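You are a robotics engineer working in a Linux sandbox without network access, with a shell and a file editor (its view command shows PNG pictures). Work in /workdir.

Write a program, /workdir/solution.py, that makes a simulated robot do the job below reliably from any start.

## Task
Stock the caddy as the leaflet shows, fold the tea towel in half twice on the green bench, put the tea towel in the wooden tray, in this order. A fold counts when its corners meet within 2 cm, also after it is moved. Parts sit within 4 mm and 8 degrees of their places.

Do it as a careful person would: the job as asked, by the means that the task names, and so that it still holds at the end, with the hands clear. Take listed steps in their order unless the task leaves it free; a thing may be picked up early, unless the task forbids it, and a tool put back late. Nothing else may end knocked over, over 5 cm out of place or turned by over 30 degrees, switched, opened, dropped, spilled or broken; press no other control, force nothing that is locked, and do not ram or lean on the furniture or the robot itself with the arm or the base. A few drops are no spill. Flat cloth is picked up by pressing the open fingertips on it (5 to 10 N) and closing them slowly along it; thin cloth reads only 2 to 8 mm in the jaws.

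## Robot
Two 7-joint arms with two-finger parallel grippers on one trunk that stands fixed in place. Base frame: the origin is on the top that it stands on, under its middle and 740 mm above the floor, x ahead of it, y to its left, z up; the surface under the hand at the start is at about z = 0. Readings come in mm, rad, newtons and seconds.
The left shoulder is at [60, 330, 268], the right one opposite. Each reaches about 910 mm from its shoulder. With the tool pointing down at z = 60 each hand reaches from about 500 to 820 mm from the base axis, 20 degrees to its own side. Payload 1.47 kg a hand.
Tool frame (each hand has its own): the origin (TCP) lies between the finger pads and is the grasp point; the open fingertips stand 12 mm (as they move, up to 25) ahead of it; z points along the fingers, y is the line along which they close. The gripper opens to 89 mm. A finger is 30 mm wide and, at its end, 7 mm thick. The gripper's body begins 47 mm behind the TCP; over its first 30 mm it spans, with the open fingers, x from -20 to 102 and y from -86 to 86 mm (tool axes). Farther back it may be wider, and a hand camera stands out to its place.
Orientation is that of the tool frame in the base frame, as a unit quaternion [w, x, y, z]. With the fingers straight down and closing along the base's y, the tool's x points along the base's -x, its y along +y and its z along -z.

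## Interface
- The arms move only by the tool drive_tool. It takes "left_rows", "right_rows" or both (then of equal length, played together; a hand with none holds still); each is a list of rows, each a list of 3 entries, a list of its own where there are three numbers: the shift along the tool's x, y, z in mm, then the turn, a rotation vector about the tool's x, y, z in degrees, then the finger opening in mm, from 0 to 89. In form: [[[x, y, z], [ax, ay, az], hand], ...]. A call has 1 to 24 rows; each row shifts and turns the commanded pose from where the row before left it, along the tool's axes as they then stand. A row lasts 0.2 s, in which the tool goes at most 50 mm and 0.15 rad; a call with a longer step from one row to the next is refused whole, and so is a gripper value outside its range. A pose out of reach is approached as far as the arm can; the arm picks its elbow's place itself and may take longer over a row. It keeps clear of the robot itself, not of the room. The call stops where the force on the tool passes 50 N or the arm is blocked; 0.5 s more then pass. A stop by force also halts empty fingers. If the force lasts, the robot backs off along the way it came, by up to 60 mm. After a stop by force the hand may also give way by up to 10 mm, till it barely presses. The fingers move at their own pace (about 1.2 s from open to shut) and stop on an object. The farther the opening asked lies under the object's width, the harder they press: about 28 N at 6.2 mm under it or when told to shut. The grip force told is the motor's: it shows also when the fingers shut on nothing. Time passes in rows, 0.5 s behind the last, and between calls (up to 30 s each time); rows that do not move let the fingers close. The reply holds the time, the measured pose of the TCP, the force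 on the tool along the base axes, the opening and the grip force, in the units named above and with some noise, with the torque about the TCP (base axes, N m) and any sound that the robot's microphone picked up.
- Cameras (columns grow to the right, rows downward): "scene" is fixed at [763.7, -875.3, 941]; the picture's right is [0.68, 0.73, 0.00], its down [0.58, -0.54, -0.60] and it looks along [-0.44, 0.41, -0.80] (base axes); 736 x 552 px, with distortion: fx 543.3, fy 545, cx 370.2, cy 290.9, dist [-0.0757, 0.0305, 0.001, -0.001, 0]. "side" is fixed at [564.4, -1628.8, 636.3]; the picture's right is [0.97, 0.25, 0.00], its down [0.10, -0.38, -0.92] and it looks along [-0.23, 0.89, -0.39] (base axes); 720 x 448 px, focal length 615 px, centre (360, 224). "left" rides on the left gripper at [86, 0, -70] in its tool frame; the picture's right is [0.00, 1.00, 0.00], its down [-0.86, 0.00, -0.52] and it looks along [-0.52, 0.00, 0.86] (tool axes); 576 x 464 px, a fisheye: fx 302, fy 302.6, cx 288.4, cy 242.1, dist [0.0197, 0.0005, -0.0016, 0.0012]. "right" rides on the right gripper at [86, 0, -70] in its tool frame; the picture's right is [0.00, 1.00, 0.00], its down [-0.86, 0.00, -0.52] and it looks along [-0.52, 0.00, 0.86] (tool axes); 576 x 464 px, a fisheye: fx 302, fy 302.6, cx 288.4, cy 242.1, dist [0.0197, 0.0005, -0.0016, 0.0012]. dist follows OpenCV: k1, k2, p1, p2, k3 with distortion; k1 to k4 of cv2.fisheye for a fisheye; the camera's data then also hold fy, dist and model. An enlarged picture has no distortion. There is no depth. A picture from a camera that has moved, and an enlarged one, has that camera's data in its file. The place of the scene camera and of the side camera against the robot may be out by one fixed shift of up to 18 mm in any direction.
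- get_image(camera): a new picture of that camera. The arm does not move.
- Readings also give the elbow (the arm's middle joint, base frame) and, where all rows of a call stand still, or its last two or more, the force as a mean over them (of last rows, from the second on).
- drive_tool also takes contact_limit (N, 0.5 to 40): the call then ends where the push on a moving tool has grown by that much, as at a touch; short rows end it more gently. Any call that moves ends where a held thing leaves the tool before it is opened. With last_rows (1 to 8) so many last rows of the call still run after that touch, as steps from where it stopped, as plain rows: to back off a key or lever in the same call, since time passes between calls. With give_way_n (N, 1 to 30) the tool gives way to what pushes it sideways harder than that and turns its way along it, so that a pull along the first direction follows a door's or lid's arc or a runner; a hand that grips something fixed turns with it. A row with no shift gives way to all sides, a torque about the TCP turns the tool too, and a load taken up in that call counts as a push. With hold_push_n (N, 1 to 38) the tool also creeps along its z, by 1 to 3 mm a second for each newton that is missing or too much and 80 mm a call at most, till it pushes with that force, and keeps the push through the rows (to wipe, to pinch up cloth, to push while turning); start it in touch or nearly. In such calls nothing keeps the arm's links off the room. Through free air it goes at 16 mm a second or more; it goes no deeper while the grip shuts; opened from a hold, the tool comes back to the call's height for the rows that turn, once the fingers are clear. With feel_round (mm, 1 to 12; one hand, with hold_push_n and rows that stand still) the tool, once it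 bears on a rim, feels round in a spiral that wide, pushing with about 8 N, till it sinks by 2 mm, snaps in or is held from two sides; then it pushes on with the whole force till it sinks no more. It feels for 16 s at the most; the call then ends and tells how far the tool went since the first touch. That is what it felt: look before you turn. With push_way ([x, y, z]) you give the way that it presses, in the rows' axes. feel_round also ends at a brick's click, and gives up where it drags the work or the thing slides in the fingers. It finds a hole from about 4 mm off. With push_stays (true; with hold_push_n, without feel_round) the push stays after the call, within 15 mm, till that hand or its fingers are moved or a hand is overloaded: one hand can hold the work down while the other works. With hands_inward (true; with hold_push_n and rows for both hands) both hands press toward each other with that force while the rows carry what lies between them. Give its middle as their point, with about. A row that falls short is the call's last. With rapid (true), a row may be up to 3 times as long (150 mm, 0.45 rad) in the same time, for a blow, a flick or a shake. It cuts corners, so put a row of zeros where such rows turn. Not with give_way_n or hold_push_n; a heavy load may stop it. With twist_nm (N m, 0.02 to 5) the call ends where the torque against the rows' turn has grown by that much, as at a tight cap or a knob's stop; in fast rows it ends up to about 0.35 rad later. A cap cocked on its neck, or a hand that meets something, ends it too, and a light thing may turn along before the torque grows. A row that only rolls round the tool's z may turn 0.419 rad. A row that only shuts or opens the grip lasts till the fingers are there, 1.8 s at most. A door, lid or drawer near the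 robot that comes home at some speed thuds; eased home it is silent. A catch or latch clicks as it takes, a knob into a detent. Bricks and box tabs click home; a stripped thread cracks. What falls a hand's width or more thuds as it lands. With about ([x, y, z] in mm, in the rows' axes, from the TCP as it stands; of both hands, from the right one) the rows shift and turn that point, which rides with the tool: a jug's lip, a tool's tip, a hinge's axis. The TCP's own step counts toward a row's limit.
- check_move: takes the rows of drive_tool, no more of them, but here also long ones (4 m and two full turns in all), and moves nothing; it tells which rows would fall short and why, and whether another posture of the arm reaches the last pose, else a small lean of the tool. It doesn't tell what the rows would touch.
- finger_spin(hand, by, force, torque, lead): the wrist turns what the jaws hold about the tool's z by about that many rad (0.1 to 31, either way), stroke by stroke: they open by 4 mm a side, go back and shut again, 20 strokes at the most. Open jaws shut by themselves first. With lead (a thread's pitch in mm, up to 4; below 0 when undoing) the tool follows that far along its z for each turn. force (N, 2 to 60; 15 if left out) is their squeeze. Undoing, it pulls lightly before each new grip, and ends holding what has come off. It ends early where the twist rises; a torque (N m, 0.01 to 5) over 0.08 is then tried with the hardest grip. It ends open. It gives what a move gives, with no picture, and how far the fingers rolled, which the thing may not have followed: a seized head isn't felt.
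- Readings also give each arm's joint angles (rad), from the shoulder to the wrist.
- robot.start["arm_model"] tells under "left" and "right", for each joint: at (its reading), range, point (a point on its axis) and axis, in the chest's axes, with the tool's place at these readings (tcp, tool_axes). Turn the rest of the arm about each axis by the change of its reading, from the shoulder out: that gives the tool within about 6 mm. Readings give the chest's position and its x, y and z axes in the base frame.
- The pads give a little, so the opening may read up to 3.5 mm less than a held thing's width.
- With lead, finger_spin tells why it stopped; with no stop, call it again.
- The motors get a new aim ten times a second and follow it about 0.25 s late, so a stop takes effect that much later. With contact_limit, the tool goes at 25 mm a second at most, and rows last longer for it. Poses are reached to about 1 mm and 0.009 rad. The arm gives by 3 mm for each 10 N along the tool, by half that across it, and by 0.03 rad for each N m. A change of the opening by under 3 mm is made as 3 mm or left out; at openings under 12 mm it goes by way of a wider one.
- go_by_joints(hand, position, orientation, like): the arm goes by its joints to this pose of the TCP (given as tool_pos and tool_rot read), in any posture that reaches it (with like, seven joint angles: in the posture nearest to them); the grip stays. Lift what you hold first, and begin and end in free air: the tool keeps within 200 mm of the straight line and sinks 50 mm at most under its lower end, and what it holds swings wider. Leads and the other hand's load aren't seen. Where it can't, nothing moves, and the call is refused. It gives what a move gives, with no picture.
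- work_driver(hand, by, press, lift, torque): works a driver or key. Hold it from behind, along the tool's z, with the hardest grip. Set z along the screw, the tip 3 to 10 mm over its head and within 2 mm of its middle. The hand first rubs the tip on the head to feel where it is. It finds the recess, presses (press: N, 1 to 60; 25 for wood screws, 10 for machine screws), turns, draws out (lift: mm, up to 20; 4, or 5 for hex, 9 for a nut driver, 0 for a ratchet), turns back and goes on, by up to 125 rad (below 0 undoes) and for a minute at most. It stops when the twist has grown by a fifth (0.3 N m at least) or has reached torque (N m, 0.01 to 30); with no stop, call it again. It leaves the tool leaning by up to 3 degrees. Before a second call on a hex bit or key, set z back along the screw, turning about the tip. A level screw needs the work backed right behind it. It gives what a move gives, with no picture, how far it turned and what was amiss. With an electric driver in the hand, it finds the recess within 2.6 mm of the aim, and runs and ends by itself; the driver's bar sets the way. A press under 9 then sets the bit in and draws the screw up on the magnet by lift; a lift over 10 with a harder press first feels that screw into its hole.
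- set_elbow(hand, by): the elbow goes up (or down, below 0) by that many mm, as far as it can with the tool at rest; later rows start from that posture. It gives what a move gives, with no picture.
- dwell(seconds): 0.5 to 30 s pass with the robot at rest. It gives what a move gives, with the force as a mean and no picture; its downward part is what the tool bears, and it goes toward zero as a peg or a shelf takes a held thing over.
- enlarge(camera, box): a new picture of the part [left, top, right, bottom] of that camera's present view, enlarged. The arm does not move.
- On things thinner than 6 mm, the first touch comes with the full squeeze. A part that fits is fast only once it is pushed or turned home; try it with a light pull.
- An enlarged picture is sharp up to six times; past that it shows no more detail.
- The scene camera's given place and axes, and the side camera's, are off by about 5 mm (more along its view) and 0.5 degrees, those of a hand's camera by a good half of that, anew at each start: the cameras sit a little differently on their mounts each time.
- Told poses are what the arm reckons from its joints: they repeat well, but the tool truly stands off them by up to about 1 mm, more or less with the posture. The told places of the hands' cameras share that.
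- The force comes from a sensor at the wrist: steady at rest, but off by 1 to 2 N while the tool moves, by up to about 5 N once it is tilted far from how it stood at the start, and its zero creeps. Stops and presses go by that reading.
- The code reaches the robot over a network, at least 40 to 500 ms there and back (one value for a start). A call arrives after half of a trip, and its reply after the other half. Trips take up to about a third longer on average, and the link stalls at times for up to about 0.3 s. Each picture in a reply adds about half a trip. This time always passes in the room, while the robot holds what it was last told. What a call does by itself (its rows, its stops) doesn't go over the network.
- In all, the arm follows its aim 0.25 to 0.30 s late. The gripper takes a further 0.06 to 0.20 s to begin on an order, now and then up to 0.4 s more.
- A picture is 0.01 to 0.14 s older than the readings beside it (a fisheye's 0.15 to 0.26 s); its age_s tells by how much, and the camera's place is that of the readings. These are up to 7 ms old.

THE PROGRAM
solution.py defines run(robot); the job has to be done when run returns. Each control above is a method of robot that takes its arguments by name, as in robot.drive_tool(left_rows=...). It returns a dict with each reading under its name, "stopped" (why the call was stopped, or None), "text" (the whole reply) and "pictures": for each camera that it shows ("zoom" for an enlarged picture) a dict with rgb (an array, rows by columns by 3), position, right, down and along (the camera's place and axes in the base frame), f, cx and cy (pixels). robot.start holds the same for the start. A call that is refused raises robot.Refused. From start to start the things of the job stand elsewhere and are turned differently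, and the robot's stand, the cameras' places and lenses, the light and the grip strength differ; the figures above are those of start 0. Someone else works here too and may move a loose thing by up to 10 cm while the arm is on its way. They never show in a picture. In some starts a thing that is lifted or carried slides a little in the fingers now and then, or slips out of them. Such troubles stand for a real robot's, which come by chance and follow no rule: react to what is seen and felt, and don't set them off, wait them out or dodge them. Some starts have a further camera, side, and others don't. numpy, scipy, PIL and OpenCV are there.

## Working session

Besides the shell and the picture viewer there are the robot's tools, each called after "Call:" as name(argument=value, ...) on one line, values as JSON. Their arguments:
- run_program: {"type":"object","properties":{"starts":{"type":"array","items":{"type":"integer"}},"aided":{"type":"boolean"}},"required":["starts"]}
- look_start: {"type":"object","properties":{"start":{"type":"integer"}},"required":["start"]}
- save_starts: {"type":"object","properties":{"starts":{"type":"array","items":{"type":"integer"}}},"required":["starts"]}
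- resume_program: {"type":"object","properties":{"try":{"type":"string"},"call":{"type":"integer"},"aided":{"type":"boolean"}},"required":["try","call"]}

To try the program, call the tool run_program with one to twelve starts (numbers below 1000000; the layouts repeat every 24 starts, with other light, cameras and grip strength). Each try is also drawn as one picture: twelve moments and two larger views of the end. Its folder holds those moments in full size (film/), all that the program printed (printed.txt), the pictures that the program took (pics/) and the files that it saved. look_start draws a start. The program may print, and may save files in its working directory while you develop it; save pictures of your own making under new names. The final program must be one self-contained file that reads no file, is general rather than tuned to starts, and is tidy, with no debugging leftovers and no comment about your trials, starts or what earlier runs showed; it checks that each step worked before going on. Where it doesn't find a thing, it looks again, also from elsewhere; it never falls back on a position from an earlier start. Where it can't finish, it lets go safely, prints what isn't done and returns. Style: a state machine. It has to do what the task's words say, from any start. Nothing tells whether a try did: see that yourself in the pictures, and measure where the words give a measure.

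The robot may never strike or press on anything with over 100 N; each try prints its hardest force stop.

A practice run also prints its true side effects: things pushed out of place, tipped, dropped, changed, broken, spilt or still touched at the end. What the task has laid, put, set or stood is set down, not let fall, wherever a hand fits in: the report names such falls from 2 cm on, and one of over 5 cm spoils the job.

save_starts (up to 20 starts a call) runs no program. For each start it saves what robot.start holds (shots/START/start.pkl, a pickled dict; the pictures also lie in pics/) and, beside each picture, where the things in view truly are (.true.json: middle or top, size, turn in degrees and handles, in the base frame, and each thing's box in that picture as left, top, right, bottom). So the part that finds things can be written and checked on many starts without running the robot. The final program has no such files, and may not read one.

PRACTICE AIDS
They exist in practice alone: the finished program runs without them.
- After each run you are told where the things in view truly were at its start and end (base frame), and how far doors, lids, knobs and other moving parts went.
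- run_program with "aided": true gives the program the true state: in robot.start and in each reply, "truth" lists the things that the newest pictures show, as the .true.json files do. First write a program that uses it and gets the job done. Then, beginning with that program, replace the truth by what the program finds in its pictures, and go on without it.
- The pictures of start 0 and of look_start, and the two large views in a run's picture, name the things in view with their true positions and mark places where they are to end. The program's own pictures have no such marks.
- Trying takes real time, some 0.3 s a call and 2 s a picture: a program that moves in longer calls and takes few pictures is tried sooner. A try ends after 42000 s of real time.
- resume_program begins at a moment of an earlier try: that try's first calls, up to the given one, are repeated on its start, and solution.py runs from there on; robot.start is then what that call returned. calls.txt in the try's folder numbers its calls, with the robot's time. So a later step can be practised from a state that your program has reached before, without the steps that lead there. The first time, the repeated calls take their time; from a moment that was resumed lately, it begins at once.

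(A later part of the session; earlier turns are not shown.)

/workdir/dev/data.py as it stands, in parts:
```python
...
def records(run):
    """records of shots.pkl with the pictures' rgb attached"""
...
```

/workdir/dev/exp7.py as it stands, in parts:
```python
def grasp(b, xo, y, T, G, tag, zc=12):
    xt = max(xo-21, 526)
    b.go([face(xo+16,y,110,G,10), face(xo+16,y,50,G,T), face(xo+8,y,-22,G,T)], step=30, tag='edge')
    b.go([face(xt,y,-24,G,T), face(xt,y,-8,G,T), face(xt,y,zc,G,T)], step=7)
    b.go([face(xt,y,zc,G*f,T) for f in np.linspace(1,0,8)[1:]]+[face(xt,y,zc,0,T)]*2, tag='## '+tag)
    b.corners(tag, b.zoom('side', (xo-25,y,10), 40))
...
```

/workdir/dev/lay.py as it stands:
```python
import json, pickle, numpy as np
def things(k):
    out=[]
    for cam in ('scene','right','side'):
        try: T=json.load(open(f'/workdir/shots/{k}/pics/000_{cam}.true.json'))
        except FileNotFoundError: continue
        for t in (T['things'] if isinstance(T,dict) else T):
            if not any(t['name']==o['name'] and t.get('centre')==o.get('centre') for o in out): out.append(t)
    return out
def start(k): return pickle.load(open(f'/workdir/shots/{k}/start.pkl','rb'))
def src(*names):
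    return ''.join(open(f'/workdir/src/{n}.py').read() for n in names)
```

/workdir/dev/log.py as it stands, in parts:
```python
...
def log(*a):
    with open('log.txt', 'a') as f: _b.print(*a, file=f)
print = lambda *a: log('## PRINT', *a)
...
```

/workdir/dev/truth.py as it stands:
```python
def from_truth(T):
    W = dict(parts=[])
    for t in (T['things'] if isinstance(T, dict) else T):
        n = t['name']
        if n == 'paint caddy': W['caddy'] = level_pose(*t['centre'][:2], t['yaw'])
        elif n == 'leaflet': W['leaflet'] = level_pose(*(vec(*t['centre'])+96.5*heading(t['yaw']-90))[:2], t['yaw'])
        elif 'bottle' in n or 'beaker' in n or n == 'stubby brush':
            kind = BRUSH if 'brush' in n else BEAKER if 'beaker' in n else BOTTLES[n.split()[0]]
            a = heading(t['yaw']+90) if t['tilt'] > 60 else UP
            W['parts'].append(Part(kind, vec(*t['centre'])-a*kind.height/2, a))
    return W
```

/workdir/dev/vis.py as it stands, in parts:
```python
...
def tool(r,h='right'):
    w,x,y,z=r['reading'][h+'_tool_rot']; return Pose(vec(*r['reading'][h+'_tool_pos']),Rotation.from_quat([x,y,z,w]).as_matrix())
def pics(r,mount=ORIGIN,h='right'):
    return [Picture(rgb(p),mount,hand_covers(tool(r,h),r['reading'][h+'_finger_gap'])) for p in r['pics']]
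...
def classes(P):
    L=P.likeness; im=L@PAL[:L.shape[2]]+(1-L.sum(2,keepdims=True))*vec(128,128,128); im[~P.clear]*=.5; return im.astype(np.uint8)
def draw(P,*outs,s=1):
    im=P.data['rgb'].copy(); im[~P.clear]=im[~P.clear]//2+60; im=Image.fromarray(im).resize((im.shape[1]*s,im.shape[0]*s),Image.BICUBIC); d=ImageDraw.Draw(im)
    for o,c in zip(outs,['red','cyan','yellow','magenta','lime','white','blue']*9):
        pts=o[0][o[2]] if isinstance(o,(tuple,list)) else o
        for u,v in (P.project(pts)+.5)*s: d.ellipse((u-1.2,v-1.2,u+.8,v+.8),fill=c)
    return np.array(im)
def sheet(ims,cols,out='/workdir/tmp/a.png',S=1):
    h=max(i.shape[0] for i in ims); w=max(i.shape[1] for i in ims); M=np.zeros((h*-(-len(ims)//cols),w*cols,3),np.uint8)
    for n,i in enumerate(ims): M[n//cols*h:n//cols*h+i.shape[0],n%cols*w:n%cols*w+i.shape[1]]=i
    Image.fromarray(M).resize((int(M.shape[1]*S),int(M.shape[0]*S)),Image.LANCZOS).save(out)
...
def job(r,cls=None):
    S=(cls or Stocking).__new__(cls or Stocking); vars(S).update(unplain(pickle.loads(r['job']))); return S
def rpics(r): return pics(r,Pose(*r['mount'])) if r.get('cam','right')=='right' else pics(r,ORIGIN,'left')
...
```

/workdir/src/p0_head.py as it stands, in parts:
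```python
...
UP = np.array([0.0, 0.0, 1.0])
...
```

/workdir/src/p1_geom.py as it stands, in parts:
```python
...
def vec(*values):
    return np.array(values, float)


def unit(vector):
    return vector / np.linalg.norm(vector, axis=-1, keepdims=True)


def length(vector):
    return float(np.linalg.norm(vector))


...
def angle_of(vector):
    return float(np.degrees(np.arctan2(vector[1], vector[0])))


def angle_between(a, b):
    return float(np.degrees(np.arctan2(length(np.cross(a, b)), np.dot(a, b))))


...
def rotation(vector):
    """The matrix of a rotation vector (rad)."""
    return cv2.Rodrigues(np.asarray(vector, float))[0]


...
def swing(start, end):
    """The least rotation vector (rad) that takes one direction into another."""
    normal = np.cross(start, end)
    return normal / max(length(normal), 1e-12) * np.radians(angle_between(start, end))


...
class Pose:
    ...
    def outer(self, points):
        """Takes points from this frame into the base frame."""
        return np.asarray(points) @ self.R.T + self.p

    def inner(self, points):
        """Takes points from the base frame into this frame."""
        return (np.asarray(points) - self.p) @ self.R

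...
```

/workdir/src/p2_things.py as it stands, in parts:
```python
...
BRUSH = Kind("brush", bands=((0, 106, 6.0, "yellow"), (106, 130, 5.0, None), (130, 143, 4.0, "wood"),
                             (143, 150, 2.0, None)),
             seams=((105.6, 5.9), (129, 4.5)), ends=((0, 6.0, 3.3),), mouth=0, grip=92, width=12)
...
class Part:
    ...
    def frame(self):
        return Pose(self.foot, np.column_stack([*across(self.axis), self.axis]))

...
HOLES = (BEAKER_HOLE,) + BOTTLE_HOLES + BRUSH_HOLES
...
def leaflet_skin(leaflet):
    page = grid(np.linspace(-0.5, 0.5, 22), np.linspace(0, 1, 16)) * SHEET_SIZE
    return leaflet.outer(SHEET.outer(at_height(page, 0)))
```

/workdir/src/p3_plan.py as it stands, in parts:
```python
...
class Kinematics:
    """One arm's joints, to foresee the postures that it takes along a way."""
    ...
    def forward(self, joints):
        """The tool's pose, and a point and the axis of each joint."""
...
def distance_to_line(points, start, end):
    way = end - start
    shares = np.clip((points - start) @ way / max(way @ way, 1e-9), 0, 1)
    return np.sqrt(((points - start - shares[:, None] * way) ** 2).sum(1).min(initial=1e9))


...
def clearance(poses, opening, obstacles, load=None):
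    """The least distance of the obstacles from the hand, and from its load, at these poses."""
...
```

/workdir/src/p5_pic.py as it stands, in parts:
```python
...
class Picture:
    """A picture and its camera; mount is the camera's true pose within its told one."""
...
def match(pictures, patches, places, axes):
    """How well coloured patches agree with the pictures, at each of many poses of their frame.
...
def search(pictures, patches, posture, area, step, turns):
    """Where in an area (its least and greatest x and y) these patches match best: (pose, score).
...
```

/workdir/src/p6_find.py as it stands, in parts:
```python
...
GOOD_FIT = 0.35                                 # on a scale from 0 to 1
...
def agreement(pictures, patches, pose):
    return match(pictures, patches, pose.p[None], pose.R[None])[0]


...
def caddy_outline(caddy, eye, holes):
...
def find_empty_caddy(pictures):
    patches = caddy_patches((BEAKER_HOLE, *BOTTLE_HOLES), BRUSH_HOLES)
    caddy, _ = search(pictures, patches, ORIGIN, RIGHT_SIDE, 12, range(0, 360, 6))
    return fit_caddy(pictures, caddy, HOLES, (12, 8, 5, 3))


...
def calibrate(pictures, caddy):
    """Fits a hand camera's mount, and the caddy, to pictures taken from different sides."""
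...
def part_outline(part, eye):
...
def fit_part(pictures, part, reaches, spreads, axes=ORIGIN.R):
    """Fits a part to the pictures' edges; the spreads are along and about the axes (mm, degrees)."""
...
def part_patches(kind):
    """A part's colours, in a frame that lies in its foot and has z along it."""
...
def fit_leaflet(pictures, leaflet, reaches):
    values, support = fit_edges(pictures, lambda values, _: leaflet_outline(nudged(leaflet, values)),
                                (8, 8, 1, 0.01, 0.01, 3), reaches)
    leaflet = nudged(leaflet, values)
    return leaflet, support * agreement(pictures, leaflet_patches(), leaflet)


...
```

```bash
cd /workdir; cat dev/vis.py | head -70; ls runs/026_start31 runs/026_start31/pics | head -30; cat tmp/v18.py | head -30
```

```text
import sys, time; sys.path.insert(0,'/workdir/dev')
from lay import *; from data import *
exec(''.join(open(f).read() for f in sorted(glob.glob('/workdir/src/p[0-8]*.py')))); exec(open('/workdir/dev/truth.py').read())
from PIL import ImageDraw
def tool(r,h='right'):
    w,x,y,z=r['reading'][h+'_tool_rot']; return Pose(vec(*r['reading'][h+'_tool_pos']),Rotation.from_quat([x,y,z,w]).as_matrix())
def pics(r,mount=ORIGIN,h='right'):
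    return [Picture(rgb(p),mount,hand_covers(tool(r,h),r['reading'][h+'_finger_gap'])) for p in r['pics']]
PAL=np.array([(0,160,0),(255,255,255),(20,20,20),(200,140,80),(110,60,20),(255,230,0),(255,120,0),(220,0,40),(150,0,220),(0,130,255)],float)
def classes(P):
    L=P.likeness; im=L@PAL[:L.shape[2]]+(1-L.sum(2,keepdims=True))*vec(128,128,128); im[~P.clear]*=.5; return im.astype(np.uint8)
def draw(P,*outs,s=1):
    im=P.data['rgb'].copy(); im[~P.clear]=im[~P.clear]//2+60; im=Image.fromarray(im).resize((im.shape[1]*s,im.shape[0]*s),Image.BICUBIC); d=ImageDraw.Draw(im)
    for o,c in zip(outs,['red','cyan','yellow','magenta','lime','white','blue']*9):
        pts=o[0][o[2]] if isinstance(o,(tuple,list)) else o
        for u,v in (P.project(pts)+.5)*s: d.ellipse((u-1.2,v-1.2,u+.8,v+.8),fill=c)
    return np.array(im)
def sheet(ims,cols,out='/workdir/tmp/a.png',S=1):
    h=max(i.shape[0] for i in ims); w=max(i.shape[1] for i in ims); M=np.zeros((h*-(-len(ims)//cols),w*cols,3),np.uint8)
    for n,i in enumerate(ims): M[n//cols*h:n//cols*h+i.shape[0],n%cols*w:n%cols*w+i.shape[1]]=i
    Image.fromarray(M).resize((int(M.shape[1]*S),int(M.shape[0]*S)),Image.LANCZOS).save(out)
CAL=pickle.load(open('/workdir/tmp/cal.pkl','rb')) if os.path.exists('/workdir/tmp/cal.pkl') else {}
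def mount(k): return Pose(*CAL[k][2:])
def kind_of(n): return BRUSH if n=='brush' else BEAKER if n=='beaker' else BOTTLES[n.split()[0]]
def unplain(x):
    if isinstance(x,tuple) and x and isinstance(x[0],str):
        if x[0]=='Pose': return Pose(x[1],x[2])
        if x[0]=='Part': return Part(kind_of(x[1]),x[2],x[3])
        if x[0]=='Cloth': return Cloth(Pose(x[1],x[2]),x[3])
        if x[0]=='Hole': return HOLES[x[1]]
        if x[0]=='Kind': return kind_of(x[1])
    if isinstance(x,dict): return {unplain(k):unplain(v) for k,v in x.items()}
    if isinstance(x,list): return [unplain(v) for v in x]
    return x
def job(r,cls=None):
    S=(cls or Stocking).__new__(cls or Stocking); vars(S).update(unplain(pickle.loads(r['job']))); return S
def rpics(r): return pics(r,Pose(*r['mount'])) if r.get('cam','right')=='right' else pics(r,ORIGIN,'left')
np.set_printoptions(suppress=True,precision=2,linewidth=200)
def ortho(P,x0,x1,y0,y1,z=0,s=2.0,marks=()):
    """top view: up = +x, left = +y"""
    xs=np.arange(x1,x0,-1/s); ys=np.arange(y1,y0,-1/s); pts=at_height(grid(xs,ys),z).reshape(len(xs),len(ys),3)
    im=cv2.remap(P.data['rgb'],P.project(pts).astype(np.float32),None,cv2.INTER_CUBIC)
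    for m,c in zip(marks,[(0,0,255),(0,255,255),(255,0,255),(255,255,0),(0,0,0)]):
        for p in np.atleast_2d(m):
            p=np.r_[p,z][:3]; c0=P.camera.p; q=c0+(p-c0)*(c0[2]-z)/(c0[2]-p[2]); cv2.circle(im,(int((y1-q[1])*s),int((x1-q[0])*s)),1 if len(np.atleast_2d(m))>8 else 2,c,-1)
    return im
def tcorners(r): return np.array([t['own_corners'] for t in r['truth'] if t['name']=='tea towel'][0])
runs/026_start31:
calls.txt
film
film.png
log.txt
pics
printed.txt
shots.pkl
solution.py

runs/026_start31/pics:
000_left.json
000_left.png
000_right.json
000_right.png
000_scene.json
000_scene.png
000_side.json
000_side.png
005_right.json
005_right.png
008_right.json
008_right.png
010_right.json
010_right.png
014_right.json
014_right.png
015_zoom.json
015_zoom.png
017_right.json
exec(open('/workdir/dev/vis.py').read())
E={}
for run in sorted(glob.glob(sys.argv[1])):
  R=records(run); V=pics(R[0])[:1]+pics(R[1])[:1]+pics(R[2])[:1]
  c0,m,f=calibrate(V,find_empty_caddy(V)[0])
  for i,r in enumerate(R):
    if r['tag']=='pick': load0=job(r).load; n=0
    if r['tag']!='line_up': continue
    n+=1
    if n>2: continue
    S=job(r); P=pics(r,m); T=tool(r); l,f=fit_load(P,T,load0); part=l.carried_by(T)
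    Q=[p.without([x.skin() for x in [part,*S.parts(S.part)]]) for p in P]; c,f2=fit_caddy(Q,c0,S.free_holes,(6,4,3,2,1))
    t=[t for t in r['truth'] if t.get('foot_top_z',[0])[0]>40][0]; tc=from_truth(r['truth'])['caddy']
    e=(part.middle-mouth_of(c,S.hole))-(vec(*t['centre'])-mouth_of(tc,S.hole)); sight=heading(angle_of(part.foot-P[0].camera.p))
    E.setdefault(l.kind.name.split()[-1],[]).append([e@sight,e@np.cross(UP,sight),e[2]])
    print(run[-2:],i,l.kind.name[:6],'%.2f %.2f'%(f,f2),'err sight/side/z',np.array(E[l.kind.name.split()[-1]][-1]),'swing %.1f lean %.1f true %d'%(np.degrees(swing(load0.axis,l.axis))[1],part.lean,t['tilt']),'caddy',c.p-tc.p)
for k,v in E.items(): print(k,np.mean(v,0),np.std(v,0))
```

```bash
cd /workdir; cat > tmp/v40.py <<'E'
exec(open('/workdir/dev/vis.py').read())
ims=[]
for run in sorted(glob.glob('/workdir/runs/026_*')):
    R=records(run); seen=0
    for i,r in enumerate(R):
        if r['tag']!='approach': continue
        S=job(r); P=rpics(r)
        part,sup=fit_part([P[1]],S.part,(6,5,3,2,1),(4,4,3,2,2,3)); ag=agreement([P[0]],part_patches(part.kind),part.frame)
        each=[agreement([P[0]],[p],part.frame) for p in part_patches(part.kind)]
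        t=min(r['truth'],key=lambda t:length(vec(*t.get('centre',(9e3,0,0)))-part.middle))
        bad=sup*ag<GOOD_FIT
        if seen<(3 if S.part.kind is BRUSH else 0) or (S.part.kind is not BRUSH and sup*ag<.55): print(run[-2:],i,part.kind.name[:6],'sup %.2f ag %.2f'%(sup,ag),np.round(each,2),'err',part.middle-vec(*t['centre']),'BAD'*int(bad))
        if bad and seen==0 and len(ims)<6: ims+= [draw(P[0],part_patches(part.kind)[0][1]@part.frame.R.T+part.foot,part_patches(part.kind)[1][1]@part.frame.R.T+part.foot)[:464,:576], classes(P[0]), draw(P[1],part_outline(part,P[1].camera.p))[:464]]
        seen+=1
sheet(ims,3,S=.7)
E
python3 tmp/v40.py
```

```text
24 6 brush sup 0.98 ag 0.58 [0.9  0.37] err [ 1.77  0.62 -0.41] 
24 10 brush sup 0.99 ag 0.56 [0.89 0.35] err [ 1.67 -0.15 -0.24] 
24 14 brush sup 0.92 ag 0.70 [0.87 0.56] err [ 1.34 -0.2  -0.08] 
26 12 brush sup 0.98 ag 0.34 [0.91 0.13] err [ 0.36 -0.42 -0.22] BAD
26 14 brush sup 0.98 ag 0.37 [0.9  0.15] err [ 0.94 -0.49 -0.29] 
26 18 brush sup 0.98 ag 0.35 [0.9  0.13] err [ 1.15 -0.02 -0.37] BAD
28 6 brush sup 0.98 ag 0.48 [0.92 0.25] err [-0.58 -0.93 -0.62] 
28 10 brush sup 0.98 ag 0.66 [0.92 0.47] err [ 0.06 -1.36  0.19] 
28 14 brush sup 0.98 ag 0.58 [0.9  0.37] err [-0.17 -1.8   0.36] 
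29 6 brush sup 0.99 ag 0.49 [0.91 0.26] err [ 0.17 -0.73  0.38] 
29 10 brush sup 0.97 ag 0.59 [0.86 0.4 ] err [-0.25 -0.31  0.35] 
29 14 brush sup 0.93 ag 0.53 [0.83 0.34] err [-0.14 -0.69  0.78] 
30 6 brush sup 0.99 ag 0.31 [0.89 0.11] err [ 1.27 -1.36  0.24] BAD
30 8 brush sup 0.99 ag 0.38 [0.88 0.16] err [ 1.29 -0.64  0.06] 
30 12 brush sup 0.86 ag 0.41 [0.89 0.19] err [ 1.56 -0.55 -1.77] 
31 6 brush sup 0.99 ag 0.29 [0.9  0.09] err [ 0.07  0.03 -0.46] BAD
31 8 brush sup 0.99 ag 0.28 [0.91 0.09] err [-0.13 -0.05 -0.39] BAD
31 10 brush sup 0.98 ag 0.28 [0.91 0.08] err [ 0.12  0.14 -0.36] BAD
32 6 brush sup 0.99 ag 0.66 [0.91 0.48] err [ 1.39 -0.18 -0.42] 
32 10 brush sup 0.99 ag 0.62 [0.92 0.42] err [ 1.26  0.44 -0.22] 
32 14 brush sup 0.99 ag 0.63 [0.92 0.44] err [ 0.48  0.31 -0.41] 
34 6 brush sup 0.99 ag 0.52 [0.91 0.3 ] err [-0.03 -1.14 -1.43] 
34 10 brush sup 0.96 ag 0.72 [0.87 0.6 ] err [-0.47 -2.29 -1.24] 
34 14 brush sup 0.99 ag 0.57 [0.9  0.36] err [ 0.47 -1.25 -1.02] 
35 6 brush sup 0.99 ag 0.22 [0.88 0.05] err [ 0.78 -0.66 -0.6 ] BAD
35 8 brush sup 0.99 ag 0.20 [0.87 0.04] err [ 0.31 -0.8  -0.56] BAD
35 10 brush sup 0.99 ag 0.20 [0.88 0.04] err [ 0.71 -0.59 -0.36] BAD
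36 6 brush sup 0.98 ag 0.27 [0.91 0.08] err [ 0.73 -0.5   0.37] BAD
36 8 brush sup 0.98 ag 0.27 [0.91 0.08] err [ 0.88 -0.71  0.3 ] BAD
36 10 brush sup 0.98 ag 0.28 [0.91 0.08] err [ 0.85 -0.31  0.22] BAD
37 6 brush sup 0.98 ag 0.48 [0.92 0.25] err [ 0.11 -1.96  0.41] 
37 10 brush sup 0.99 ag 0.48 [0.91 0.25] err [-0.08 -1.55  0.29] 
37 14 brush sup 0.93 ag 0.58 [0.85 0.4 ] err [-0.9  -0.99  1.56] 
38 6 brush sup 0.99 ag 0.30 [0.89 0.1 ] err [-0.9  -0.8  -0.09] BAD
38 8 brush sup 0.99 ag 0.40 [0.89 0.18] err [-0.38 -0.96  0.26] 
38 12 brush sup 0.99 ag 0.29 [0.9 0.1] err [-0.86 -0.92 -0.2 ] BAD
```

View /workdir/tmp/a.png

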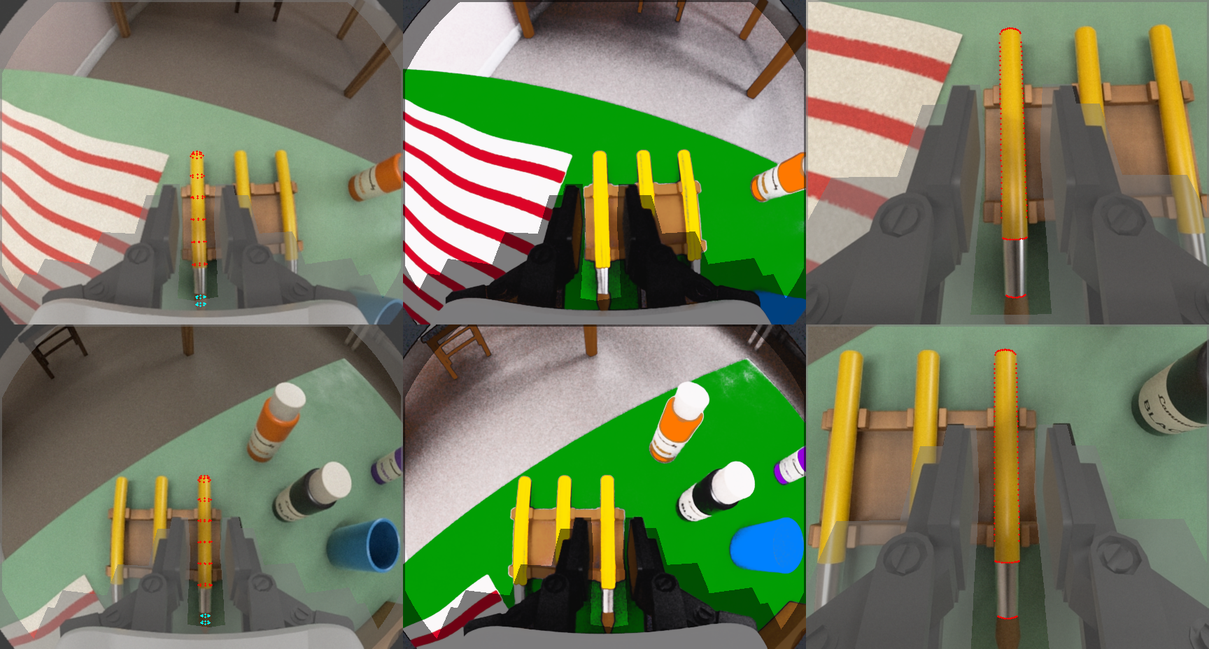

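```bash
cd /workdir; grep -v '   pic' runs/026_start30/log.txt | grep -B9 -A12 'not in the fingers' | cut -c1-190; echo; grep -v '   pic' runs/026_start26/log.txt | head -24 | cut -c1-170; echo; python3 - <<'E'
exec(open('/workdir/dev/vis.py').read())
R=records('/workdir/runs/026_start37'); last=None
for i,r in enumerate(R):
    for t in r['truth'] or []:
        if t['name']=='leaflet' and t['centre']!=last: last=t['centre']; print(i,r['tag'],last,r['reading']['clock'])
E
```

```text
   go_by 147.4 r n0 [370.1, -690.3, 339.0] F[0.3, 0.9, 0.4] g88.3(0.1) q[0.5, 0.6, -1.7, 1.7, 0.5, 1.6, -1.3]  
      fit_caddy [ 144.06 -641.56   -0.07] d [0.14 0.21 0.04] fit 0.83
>> choose 147.4 
>> approach 147.4 brush
   drive 152.1 r n10 [386.6, -605.8, 100.6] F[-0.1, -0.1, 0.7] g23.7(0.0) q[1.1, 0.8, -1.6, 2.8, 2.4, 0.7, -1.9]  
>> pick 152.1 
   drive 154.1 r n1 [387.1, -609.1, 91.7] F[-0.5, 0.1, 0.2] g23.7(0.0) q[1.0, 0.8, -1.6, 2.8, 2.5, 0.8, -2.0]  
   drive 157.2 r n12 [386.0, -608.5, 35.7] F[-0.3, 0.3, 0.6] g23.7(0.0) q[0.8, 0.9, -1.3, 2.7, 2.7, 0.9, -2.1]  
   drive 158.8 r n2 [385.7, -608.5, 35.7] F[-0.5, 0.2, 0.9] g20.5(24.5) q[0.8, 0.9, -1.3, 2.7, 2.7, 0.9, -2.0]  
## PRINT pick: the brush is not in the fingers
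>> recover 158.8 
   drive 160.5 r n2 [385.8, -608.5, 35.7] F[-0.2, 0.2, 0.6] g20.5(0.2) q[0.8, 0.9, -1.3, 2.7, 2.7, 0.9, -2.0]  
   drive 163.8 r n9 [385.5, -608.9, 199.0] F[-0.3, 0.1, 0.7] g20.0(0.1) q[1.4, 0.8, -2.1, 2.8, 2.0, 0.6, -1.6]  
>> survey 163.8 
   drive 166.7 r n10 [370.1, -689.8, 340.8] F[-0.6, 0.6, 0.0] g88.8(0.0) q[0.5, 0.4, -1.6, 1.7, 0.3, 1.5, -1.1]  
      fit_caddy [ 143.63 -642.01   -0.15] d [-0.43 -0.45 -0.08] fit 0.83
>> choose 166.7 
>> approach 166.7 brush
   drive 173.5 r n18 [385.6, -606.9, 99.6] F[-0.4, 0.8, 0.9] g24.4(0.1) q[1.1, 0.8, -1.6, 2.8, 2.5, 0.8, -1.9]  
## PRINT approach: the brush is no longer where it was seen
>> recover 173.5 
   drive 176.3 r n6 [385.9, -606.8, 201.2] F[-0.2, 0.2, 0.1] g24.4(0.1) q[1.4, 0.8, -2.1, 2.8, 2.0, 0.6, -1.6]  

>> get_bearings 0.0 
   drive 3.6 l n14 [509.9, 70.3, 269.5] F[0.1, -0.3, 0.1] g88.8(0.1) q[0.3, 0.1, 0.2, 1.7, -0.0, 1.2, -1.0]  
   drive 7.5 l n14 [530.1, 220.9, 229.8] F[-0.2, 0.1, 0.1] g88.8(0.0) q[0.2, 0.0, 0.0, 2.0, 0.0, 1.1, 0.2]  
   drive 9.4 r n5 [210.0, -690.0, 320.3] F[-0.4, 0.3, -0.2] g88.8(0.1) q[-1.4, -0.3, 0.2, 2.1, 0.0, 1.4, 1.9]  
   drive 14.3 r n15 [289.7, -760.0, 300.4] F[-0.5, 0.2, 0.1] g88.8(0.1) q[-1.2, 0.0, 0.1, 1.8, -0.0, 1.3, 0.5]  
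   drive 19.2 r n15 [370.4, -690.1, 340.1] F[-0.3, 0.0, 0.0] g88.8(0.2) q[-1.0, 0.0, 0.2, 1.7, -0.1, 1.5, -0.8]  
      fit_caddy [ 165.67 -687.6    -0.86] d [-1.54 -2.31 -0.86] fit 0.29
      calibrate [-3.78 -1.56  0.7 ] [-0.41  0.07  0.22] 0.5506402793946449
   go_by 26.6 r n0 [370.4, -690.0, 340.2] F[0.2, 0.0, 0.2] g88.8(0.1) q[0.5, 0.6, -1.7, 1.7, 0.5, 1.6, -1.2]  
>> read_leaflet 26.6 
   drive 28.8 r n5 [360.4, -505.8, 320.5] F[0.0, -0.1, 0.2] g88.8(0.0) q[1.2, 0.9, -2.2, 2.1, 0.6, 1.7, -1.2]  
   drive 32.6 r n5 [360.4, -587.4, 319.0] F[-0.6, 0.4, -0.2] g88.8(0.1) q[0.9, 0.7, -2.0, 1.9, 0.5, 1.6, -1.2]  
   drive 36.3 r n5 [358.8, -425.6, 320.1] F[-0.2, -0.3, -0.2] g88.8(0.0) q[1.4, 1.1, -2.3, 2.1, 0.6, 1.8, -1.1]  
## PRINT read_leaflet: the plan on the leaflet can't be read
>> recover 36.3 
>> get_bearings 36.3 
   drive 41.8 l n14 [509.1, 69.1, 269.1] F[-0.6, 0.3, 0.2] g88.8(0.1) q[0.3, 0.1, 0.2, 1.7, -0.0, 1.2, -1.0]  
   drive 45.6 l n14 [529.7, 220.5, 229.5] F[0.0, 0.3, 0.3] g88.8(0.0) q[0.2, 0.0, 0.0, 2.0, -0.0, 1.1, 0.2]  
   drive 49.7 r n15 [284.1, -558.4, 319.8] F[-0.3, -0.3, -0.3] g88.8(0.1) q[0.8, 1.2, -2.3, 2.2, 0.8, 1.9, -0.1]  
   drive 53.7 r n15 [209.5, -689.9, 319.2] F[-0.5, 0.2, 0.0] g88.8(0.0) q[0.2, 1.2, -2.2, 2.0, 1.0, 2.0, 1.1]  
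   drive 58.6 r n15 [290.1, -759.4, 300.0] F[0.0, -0.3, 0.1] g88.8(0.1) q[0.1, 1.0, -1.9, 1.7, 0.9, 1.7, -0.2]  
   drive 63.5 r n15 [370.3, -689.9, 340.1] F[-0.4, -0.2, 0.3] g88.8(0.0) q[0.4, 0.7, -1.8, 1.6, 0.6, 1.7, -1.4]  
      fit_caddy [ 161.64 -682.77   -4.73] d [-0.99 -0.19 -4.73] fit 0.20
      calibrate [1.76 4.12 4.15] [-0.36  0.19  0.17] 0.9906868451688009

0 get_bearings [27.0, -632.0, 133.0] 8.5
17 survey [30.0, -635.0, 133.0] 134.9
```

```bash
cd /workdir; cat > tmp/v41.py <<'E'
exec(open('/workdir/dev/vis.py').read())
R=records('/workdir/runs/026_start37')
for i,r in enumerate(R[:20]):
    S=job(r); T=tool(r)
    if S.leaflet:
        V=rpics(r)[:1]; l,f=fit_leaflet(V,S.leaflet,(8,6,4,3))
        print(i,r['tag'],r['reading']['clock'],T.p,'clear %.0f'%clearance([T],20,leaflet_skin(S.leaflet)),'leaflet',l.p-S.leaflet.p,'%.2f'%f, np.round(r['reading']['right_joint angles'],1))
print(S.leaflet.p)
R=records('/workdir/runs/026_start30'); ims=[]
for i,r in enumerate(R):
    if r['tag']=='approach':
        S=job(r); P=rpics(r); part,sup=fit_part([P[1]],S.part,(6,5,3,2,1),(4,4,3,2,2,3))
        t=min(r['truth'],key=lambda t:length(vec(*t.get('centre',(9e3,0,0)))-part.middle))
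        print(i,r['reading']['clock'],'known',S.part.middle-vec(*t['centre']),'%.1f'%S.part.lean,'fit',part.middle-vec(*t['centre']),'%.1f %.2f'%(part.lean,sup),'grasp',S.grasp.p,S.grasp.R[:,2])
        if abs(r['reading']['clock']-152.1)<.1: ims=[draw(P[1],part_outline(part,P[1].camera.p),part_outline(S.part,P[1].camera.p))]
sheet(ims,1)
E
python3 tmp/v41.py; grep -v '   pic' runs/026_start37/log.txt | awk '$2>40 && $2<135' | grep drive | cut -c1-140 | awk '{print}' | head -60 | cut -c10-135 | awk 'NR>3 && NR<52' | grep -v 'g88' | cut -c1-120 | head -40
```

```text
3 read_leaflet 24.0 [ 359.9 -502.3  319.9] clear 100 leaflet [-1.76  1.34  0.48] 0.92 [ 1.2  0.9 -2.2  2.1  0.6  1.7 -1.2]
4 survey 26.4 [ 369.5 -690.6  339. ] clear 100 leaflet [0.52 0.09 0.94] 0.91 [ 0.5  0.6 -1.7  1.6  0.5  1.6 -1.2]
5 survey 28.6 [ 390.3 -540.3  330.1] clear 100 leaflet [-0.2   0.03  0.2 ] 0.90 [ 1.1  0.8 -2.2  2.   0.6  1.6 -1.2]
6 approach 37.0 [ 408.7 -520.6  103.5] clear 100 leaflet [0. 0. 0.] 0.00 [ 1.3  0.5 -1.9  2.8  1.9  0.9 -2.2]
7 pick 44.7 [ 411.1 -522.1   80.7] clear 78 leaflet [0. 0. 0.] 0.00 [ 1.2  0.3 -1.8  2.7  1.9  0.8 -2.3]
8 line_up 50.5 [ 198.3 -592.9  139. ] clear 100 leaflet [ 0.39 -1.38  0.72] 0.79 [ 0.8  1.  -1.6  2.4  0.3  1.3 -1.2]
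9 survey 65.0 [ 369.5 -690.2  340.4] clear 100 leaflet [ 0.59 -0.27  0.95] 0.81 [ 0.5  0.5 -1.7  1.6  0.5  1.6 -1.2]
10 approach 68.8 [ 414.7 -563.1  102.4] clear 100 leaflet [0. 0. 0.] 0.00 [ 1.1  0.3 -1.8  2.6  1.7  0.8 -2.3]
11 pick 76.2 [ 413.9 -566.5   81.2] clear 78 leaflet [0. 0. 0.] 0.00 [ 0.7  0.2 -1.4  2.6  1.8  0.7 -2.4]
12 line_up 81.5 [ 197.7 -662.3  140.6] clear 100 leaflet [-1.09 -0.51 -0.19] 0.47 [-0.2  0.8 -1.2  1.8  0.4  1.8 -0.6]
13 survey 98.5 [ 370.7 -690.7  340.1] clear 100 leaflet [0.54 0.06 0.8 ] 0.77 [ 0.5  0.6 -1.7  1.6  0.5  1.6 -1.2]
14 approach 102.1 [ 417.9 -568.6  100.1] clear 84 leaflet [0. 0. 0.] 0.00 [ 1.2  0.6 -1.7  2.7  2.2  0.6 -2.5]
15 pick 109.4 [ 419.3 -582.9   80.6] clear 65 leaflet [0. 0. 0.] 0.00 [ 1.   0.6 -1.5  2.7  2.2  0.7 -2.6]
16 line_up 117.0 [ 194.9 -728.   137.4] clear 89 leaflet [-0.59  0.86 -0.35] 0.89 [ 1.3 -0.8 -2.5  1.4 -0.1  1.9  0.5]
17 survey 134.9 [ 370.1 -689.3  338.3] clear 100 leaflet [ 3.56 -4.13  1.14] 0.79 [ 0.5  0.6 -1.7  1.6  0.5  1.6 -1.3]
18 approach 138.4 [ 334.3 -772.9  133.1] clear 100 leaflet [ 4.13 -0.43 -0.09] 0.22 [-0.   0.6 -1.1  1.9  0.6  1.  -2.2]
19 pick 146.5 [ 335.5 -773.9  122.5] clear 100 leaflet [-1.56  0.15  0.04] 0.13 [-0.   0.6 -1.1  1.9  0.6  1.  -2.2]
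[ 122.49 -638.77    0.39]
6 41.5 known [ 0.08 -0.28 -0.95] 90.8 fit [ 1.27 -1.36  0.24] 89.8 0.99 grasp [ 388.36 -609.5    36.26] [ 0.6  -0.39 -0.7 ]
8 54.0 known [-0.37  1.32 -5.22] 89.3 fit [ 1.29 -0.64  0.06] 89.7 0.99 grasp [ 411.26 -573.12   32.07] [ 0.58 -0.38 -0.72]
12 91.3 known [-0.04  2.19 -5.97] 87.6 fit [ 1.56 -0.55 -1.77] 88.9 0.86 grasp [ 432.06 -535.65   30.48] [ 0.64 -0.41 -0.65]
16 127.9 known [-0.83  1.12 -6.66] 88.2 fit [ 1.07 -1.47  0.17] 89.9 0.99 grasp [ 385.16 -606.6    29.71] [ 0.64 -0.42 -0.64]
18 140.1 known [-0.52  1.29 -6.88] 85.8 fit [ 1.05 -1.3   0.27] 89.8 0.99 grasp [ 385.99 -606.77   29.91] [ 0.62 -0.41 -0.67]
20 152.1 known [-0.49  1.4  -6.86] 86.9 fit [ 1.15 -1.29  0.09] 89.9 0.99 grasp [ 385.78 -606.51   29.72] [ 0.63 -0.41 -0.66]
22 173.5 known [ 0.02  0.32 -5.62] 89.2 fit [ 1.94 -1.68  0.04] 90.0 0.98 grasp [ 384.8  -607.26   30.64] [ 0.65 -0.43 -0.63]
24 186.2 known [ 0.12  1.01 -7.07] 87.1 fit [ 1.82 -1.63  0.07] 89.9 0.98 grasp [ 385.35 -606.88   29.69] [ 0.63 -0.41 -0.65]
26 199.3 known [ 0.3   0.66 -6.75] 87.1 fit [ 2.08 -1.45  0.33] 89.9 0.99 grasp [ 385.51 -607.23   29.73] [ 0.63 -0.41 -0.65]
28 212.6 known [ 0.6   0.94 -6.67] 87.7 fit [ 2.01 -1.53 -0.02] 89.9 0.99 grasp [ 385.69 -606.89   29.76] [ 0.64 -0.41 -0.65]
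30 225.5 known [ 0.34  0.86 -6.64] 87.9 fit [ 2.01 -1.32  0.3 ] 89.9 0.99 grasp [ 385.38 -606.92   29.77] [ 0.64 -0.42 -0.64]
32 238.3 known [-0.04  0.89 -6.71] 87.4 fit [ 2.   -1.83  0.07] 89.9 0.99 grasp [ 385.12 -606.97   29.75] [ 0.64 -0.41 -0.65]
34 251.0 known [ 0.17  0.9  -6.71] 87.3 fit [ 1.92 -1.66  0.31] 89.8 0.99 grasp [ 385.35 -606.94   29.76] [ 0.63 -0.42 -0.65]
36 263.2 known [-0.04  0.55 -6.11] 87.7 fit [ 2.12 -1.61  0.12] 90.0 0.98 grasp [ 385.06 -607.26   30.32] [ 0.64 -0.42 -0.65]
38 274.0 known [ 0.32  0.64 -5.59] 87.2 fit [ 1.68 -1.57  0.21] 89.9 0.99 grasp [ 385.51 -607.23   30.89] [ 0.63 -0.41 -0.65]
50.5 r n20 [198.3, -592.9, 139.0] F[-0.6, 1.0, -0.2] g12.0(18.6) q[0.8, 1.0, -1.6, 2.4, 0.3, 1.3, -1.2]  
52.7 r n3 [200.7, -595.4, 128.5] F[-0.1, 0.8, -0.4] g12.0(17.9) q[0.8, 1.0, -1.6, 2.4, 0.3, 1.3, -1.2]  
56.1 r n14 [199.5, -594.9, 116.4] F[-0.2, 0.9, -0.6] g12.0(18.6) q[0.7, 1.0, -1.5, 2.4, 0.3, 1.3, -1.2]  
58.8 r n10 [199.7, -594.7, 86.7] F[-0.8, 1.2, 1.6] g12.0(18.4) q[0.7, 1.0, -1.4, 2.4, 0.4, 1.2, -1.2]  
60.0 r n2 [199.7, -594.7, 85.7] F[-0.4, 0.6, -0.3] g19.6(0.0) q[0.7, 1.0, -1.4, 2.4, 0.4, 1.2, -1.2]  
62.2 r n8 [227.9, -594.6, 204.6] F[-0.3, 0.6, -0.7] g19.6(0.1) q[0.8, 0.9, -1.7, 2.2, 0.2, 1.5, -1.2]  
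68.8 r n10 [414.7, -563.1, 102.4] F[-0.6, -0.4, -0.3] g23.6(0.2) q[1.1, 0.3, -1.8, 2.6, 1.7, 0.8, -2.3]  
70.3 r n1 [415.1, -565.3, 92.7] F[-0.5, -0.6, -0.3] g23.6(0.1) q[0.9, 0.1, -1.7, 2.6, 1.7, 0.7, -2.3]  
73.3 r n12 [414.2, -565.9, 37.1] F[-0.3, -0.5, -0.3] g23.6(0.1) q[0.4, 0.4, -1.2, 2.6, 2.0, 0.9, -2.5]  
74.9 r n2 [414.2, -565.9, 37.2] F[-0.4, -0.4, -0.4] g12.0(18.4) q[0.4, 0.4, -1.2, 2.6, 2.0, 0.9, -2.5]  
76.2 r n3 [413.9, -566.5, 81.2] F[-0.5, -0.6, -0.3] g12.0(18.4) q[0.7, 0.2, -1.4, 2.6, 1.8, 0.7, -2.4]  
81.5 r n17 [197.7, -662.3, 140.6] F[-0.6, 0.4, -0.7] g12.0(18.5) q[-0.2, 0.8, -1.2, 1.8, 0.4, 1.8, -0.6]  
84.0 r n3 [197.0, -663.2, 129.3] F[-0.5, 0.8, -0.4] g12.0(18.4) q[-0.2, 0.8, -1.2, 1.8, 0.4, 1.8, -0.6]  
87.5 r n14 [196.4, -664.3, 116.4] F[-0.3, 0.7, -0.6] g12.0(18.3) q[-0.2, 0.8, -1.2, 1.8, 0.4, 1.7, -0.6]  
90.1 r n10 [196.0, -663.8, 86.6] F[-0.6, 0.8, 0.0] g12.0(18.5) q[-0.2, 0.9, -1.1, 1.9, 0.5, 1.7, -0.6]  
91.5 r n2 [196.0, -663.7, 86.6] F[-0.5, 0.8, -0.2] g20.0(0.1) q[-0.2, 0.9, -1.1, 1.9, 0.5, 1.7, -0.6]  
93.6 r n7 [210.1, -688.8, 205.0] F[-0.5, 0.9, -0.4] g20.0(0.0) q[-0.2, 0.8, -1.2, 1.6, 0.3, 2.0, -0.6]  
102.1 r n10 [417.9, -568.6, 100.1] F[-0.3, -0.3, -0.4] g24.0(0.1) q[1.2, 0.6, -1.7, 2.7, 2.2, 0.6, -2.5]  
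103.5 r n1 [419.2, -577.1, 93.4] F[-0.3, -0.3, -0.2] g24.0(0.0) q[1.1, 0.6, -1.6, 2.7, 2.2, 0.6, -2.6]  
106.5 r n12 [421.5, -600.4, 43.4] F[-0.4, -0.2, -0.2] g24.0(0.0) q[0.8, 0.7, -1.3, 2.6, 2.3, 0.8, -2.7]  
108.1 r n2 [420.8, -599.4, 42.9] F[-0.2, -0.3, -0.2] g12.0(17.9) q[0.8, 0.7, -1.3, 2.6, 2.4, 0.8, -2.7]  
109.4 r n3 [419.3, -582.9, 80.6] F[-0.4, -0.4, -0.6] g12.0(18.3) q[1.0, 0.6, -1.5, 2.7, 2.2, 0.7, -2.6]  
113.8 r n13 [307.9, -655.6, 193.4] F[0.0, 0.2, -0.3] g12.0(18.0) q[0.9, 0.1, -2.1, 2.2, 0.6, 1.2, -0.8]  
117.0 r n13 [194.9, -728.0, 137.4] F[-0.6, 0.8, -0.8] g12.0(18.2) q[1.3, -0.8, -2.5, 1.4, -0.1, 1.9, 0.5]  
119.2 r n3 [193.7, -728.2, 125.4] F[-0.8, 0.7, -0.8] g12.0(18.3) q[1.3, -0.8, -2.5, 1.4, -0.1, 1.9, 0.5]  
122.6 r n14 [192.8, -728.5, 112.2] F[-0.6, 0.6, -0.7] g12.0(18.2) q[1.3, -0.8, -2.5, 1.4, -0.1, 1.9, 0.5]  
125.2 r n10 [192.8, -728.8, 82.8] F[-0.6, 0.6, -0.6] g12.0(18.4) q[1.3, -0.9, -2.5, 1.5, -0.2, 1.8, 0.5]  
126.7 r n2 [192.7, -728.8, 82.8] F[-0.7, 0.7, -0.6] g20.0(0.0) q[1.3, -0.9, -2.5, 1.5, -0.2, 1.8, 0.5]  
128.7 r n7 [193.0, -761.0, 197.9] F[-0.5, 0.5, -1.1] g20.0(0.0) q[1.4, -0.9, -2.5, 1.1, -0.1, 2.1, 0.5]  
```

View /workdir/tmp/a.png

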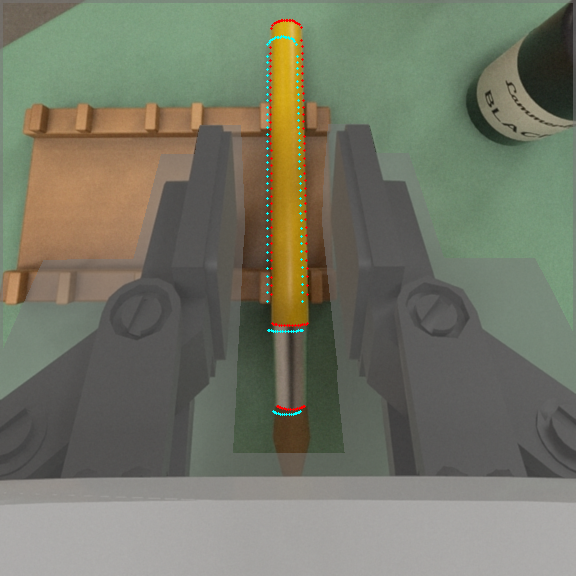

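```bash
cd /workdir; cat > tmp/v42.py <<'E'
exec(open('/workdir/dev/vis.py').read())
import re,ast
out=[]
for run in sorted(glob.glob('/workdir/runs/026_*')):
    R=records(run); L=open(run+'/log.txt').read().split('\n'); last=None
    for n,l in enumerate(L):
        m=re.match(r'   pic (\d+) get_image right',l)
        if m: last=int(m.group(1))
        if l.startswith('>> pick'):
            r=R[last]; S=job(r)
            if S.part.kind is not BRUSH: continue
            g=L[n+3]; p=vec(*ast.literal_eval(re.search(r'\[.*?\]',g).group())); gap=float(re.search(r' g([\d.]+)',g).group(1))
            P=rpics(r); part,sup=fit_part([P[1]],S.part,(6,5,3,2,1),(4,4,3,2,2,3)); Rg=rotation(swing(S.part.axis,part.axis))@S.grasp.R
            t=min([t for t in r['truth'] if 'brush' in t['name'] and 'rest' not in t['name']],key=lambda t:length(vec(*t['centre'])-part.middle)); c=vec(*t['centre'])
            a=unit(-part.axis*(1,1,0)); T=Pose(p,Rg); stud=T.inner(c-14*a+(0,0,1)); front=T.inner(c+34*a+(0,0,1)); cor=T.outer(vec(-15,0,25))-c
            out.append((stud[0],run[-2:],'rear stud x %.1f'%stud[0],'front stud z %.1f'%front[2],'corner s %.1f z %.1f'%(cor@a,cor[2]),'slant %.0f'%angle_between(Rg[:,2],-UP),'gap',gap))
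for o in sorted(out,reverse=True)[:9]: print(*o[1:])
print(len(out),np.mean([o[0] for o in out]))
R=records('/workdir/runs/026_start37'); S=job(R[16]); K=Kinematics(start(13),'right'); sk=leaflet_skin(S.leaflet)
for q in (R[16]['reading']['right_joint angles'],[1.3,-0.9,-2.5,1.5,-0.2,1.8,0.5],[1.4,-0.9,-2.5,1.1,-0.1,2.1,0.5]):
    t,pts,_=K.forward(vec(*q)); print(pts[2:6].round().tolist(),[round(distance_to_line(sk,*pts[[i,i+1]])) for i in range(1,6)])
print(R[16]['reading']['right_elbow'])
E
python3 tmp/v42.py; grep -v '   pic' runs/026_start37/log.txt | grep -A5 ' 128.7 r' | cut -c1-150
cat > tmp/v43.py <<'E'
exec(open('/workdir/dev/vis.py').read())
R=records('/workdir/runs/026_start26'); V=[pics(R[i])[0] for i in range(3)]
c,f=find_empty_caddy(V); print(c.p,angle_of(c.R[:,0]),f); c2,m,s=calibrate(V,c); print(c2.p,angle_of(c2.R[:,0]),m.p,s)
W=[Picture(v.data,m,v.covers) for v in V]
sheet([draw(w,caddy_outline(c2,w.camera.p,HOLES))[60:400,100:500] for w in W],3)
E
python3 tmp/v43.py; grep -h calibrate runs/026_*/log.txt | cut -c1-70
```

```text
30 rear stud x -15.1 front stud z 39.2 corner s 4.6 z -13.5 slant 52 gap 20.5
26 rear stud x -15.5 front stud z 39.0 corner s 4.9 z -13.3 slant 52 gap 12.0
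32 rear stud x -15.8 front stud z 38.8 corner s 5.6 z -13.2 slant 52 gap 11.9
30 rear stud x -15.9 front stud z 37.0 corner s 6.1 z -14.2 slant 51 gap 12.0
28 rear stud x -16.2 front stud z 36.0 corner s 3.2 z -14.4 slant 45 gap 12.0
34 rear stud x -16.8 front stud z 34.7 corner s 4.3 z -14.8 slant 45 gap 12.0
37 rear stud x -17.1 front stud z 36.8 corner s 3.0 z -13.1 slant 45 gap 12.0
32 rear stud x -17.3 front stud z 35.8 corner s 4.0 z -13.8 slant 45 gap 11.9
37 rear stud x -17.4 front stud z 36.4 corner s 3.5 z -13.2 slant 45 gap 12.0
25 -18.71016298249049
[[6.0, -536.0, 470.0], [30.0, -571.0, 440.0], [161.0, -882.0, 342.0], [161.0, -882.0, 342.0]] [86, 183, 176, 220, 190]
[[-1.0, -551.0, 450.0], [22.0, -585.0, 417.0], [150.0, -877.0, 270.0], [150.0, -877.0, 270.0]] [80, 159, 140, 174, 138]
[[21.0, -556.0, 450.0], [47.0, -587.0, 417.0], [154.0, -921.0, 388.0], [154.0, -921.0, 388.0]] [84, 168, 168, 247, 215]
[29.9, -571.0, 439.9]
   drive 128.7 r n7 [193.0, -761.0, 197.9] F[-0.5, 0.5, -1.1] g20.0(0.0) q[1.4, -0.9, -2.5, 1.1, -0.1, 2.1, 0.5]  
>> survey 128.7 
   drive 133.3 r n20 [369.9, -689.7, 338.8] F[-0.2, 0.1, -0.4] g88.8(0.1) q[1.1, -0.1, -1.8, 1.7, -0.2, 1.5, -0.7]  
   go_by 134.9 r n0 [370.1, -689.3, 338.3] F[-0.2, 0.2, -0.3] g88.8(0.1) q[0.5, 0.6, -1.7, 1.6, 0.5, 1.6, -1.3]  
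      fit_caddy [ 224.81 -684.27    0.87] d [ 1.41 -0.54  0.71] fit 0.84
>> choose 134.9 
[ 165.67 -687.6    -0.86] 89.58296714071889 0.2882996991919234
[ 169.07 -686.14    0.  ] 89.619347536885 [-3.78 -1.56  0.7 ] 0.5506402793946449
      calibrate [-0.78 -1.34 -3.96] [-0.26 -0.   -0.  ] 0.943949044585
      calibrate [-3.78 -1.56  0.7 ] [-0.41  0.07  0.22] 0.550640279394
      calibrate [1.76 4.12 4.15] [-0.36  0.19  0.17] 0.990686845168800
      calibrate [-0.68 -1.68 -5.22] [-0.36 -0.09 -0.1 ] 0.969661610268
      calibrate [-0.56 -1.54  0.49] [ 0.06 -0.1  -0.23] 0.997593261131
      calibrate [-1.45 -1.19 -1.78] [-0.06 -0.1   0.11] 0.995157384987
      calibrate [ 0.36  0.37 -1.37] [-0.02  0.1  -0.09] 0.998808104886
      calibrate [-4.45 -3.35  4.2 ] [-0.03 -0.13  0.12] 0.997644287396
      calibrate [1.52 2.58 4.94] [-0.41  0.03 -0.35] 0.995203836930455
      calibrate [-1.72 -1.09 -2.42] [ 0.02 -0.12 -0.12] 0.991656734207
      calibrate [-4.51 -4.34 -1.74] [-0.29  0.07  0.19] 0.986889153754
      calibrate [ 1.05  3.34 -2.28] [-0.09 -0.01 -0.26] 0.989272943980
      calibrate [ 1.67 -0.47  1.74] [-0.2  -0.14 -0.2 ] 0.991850989522
```

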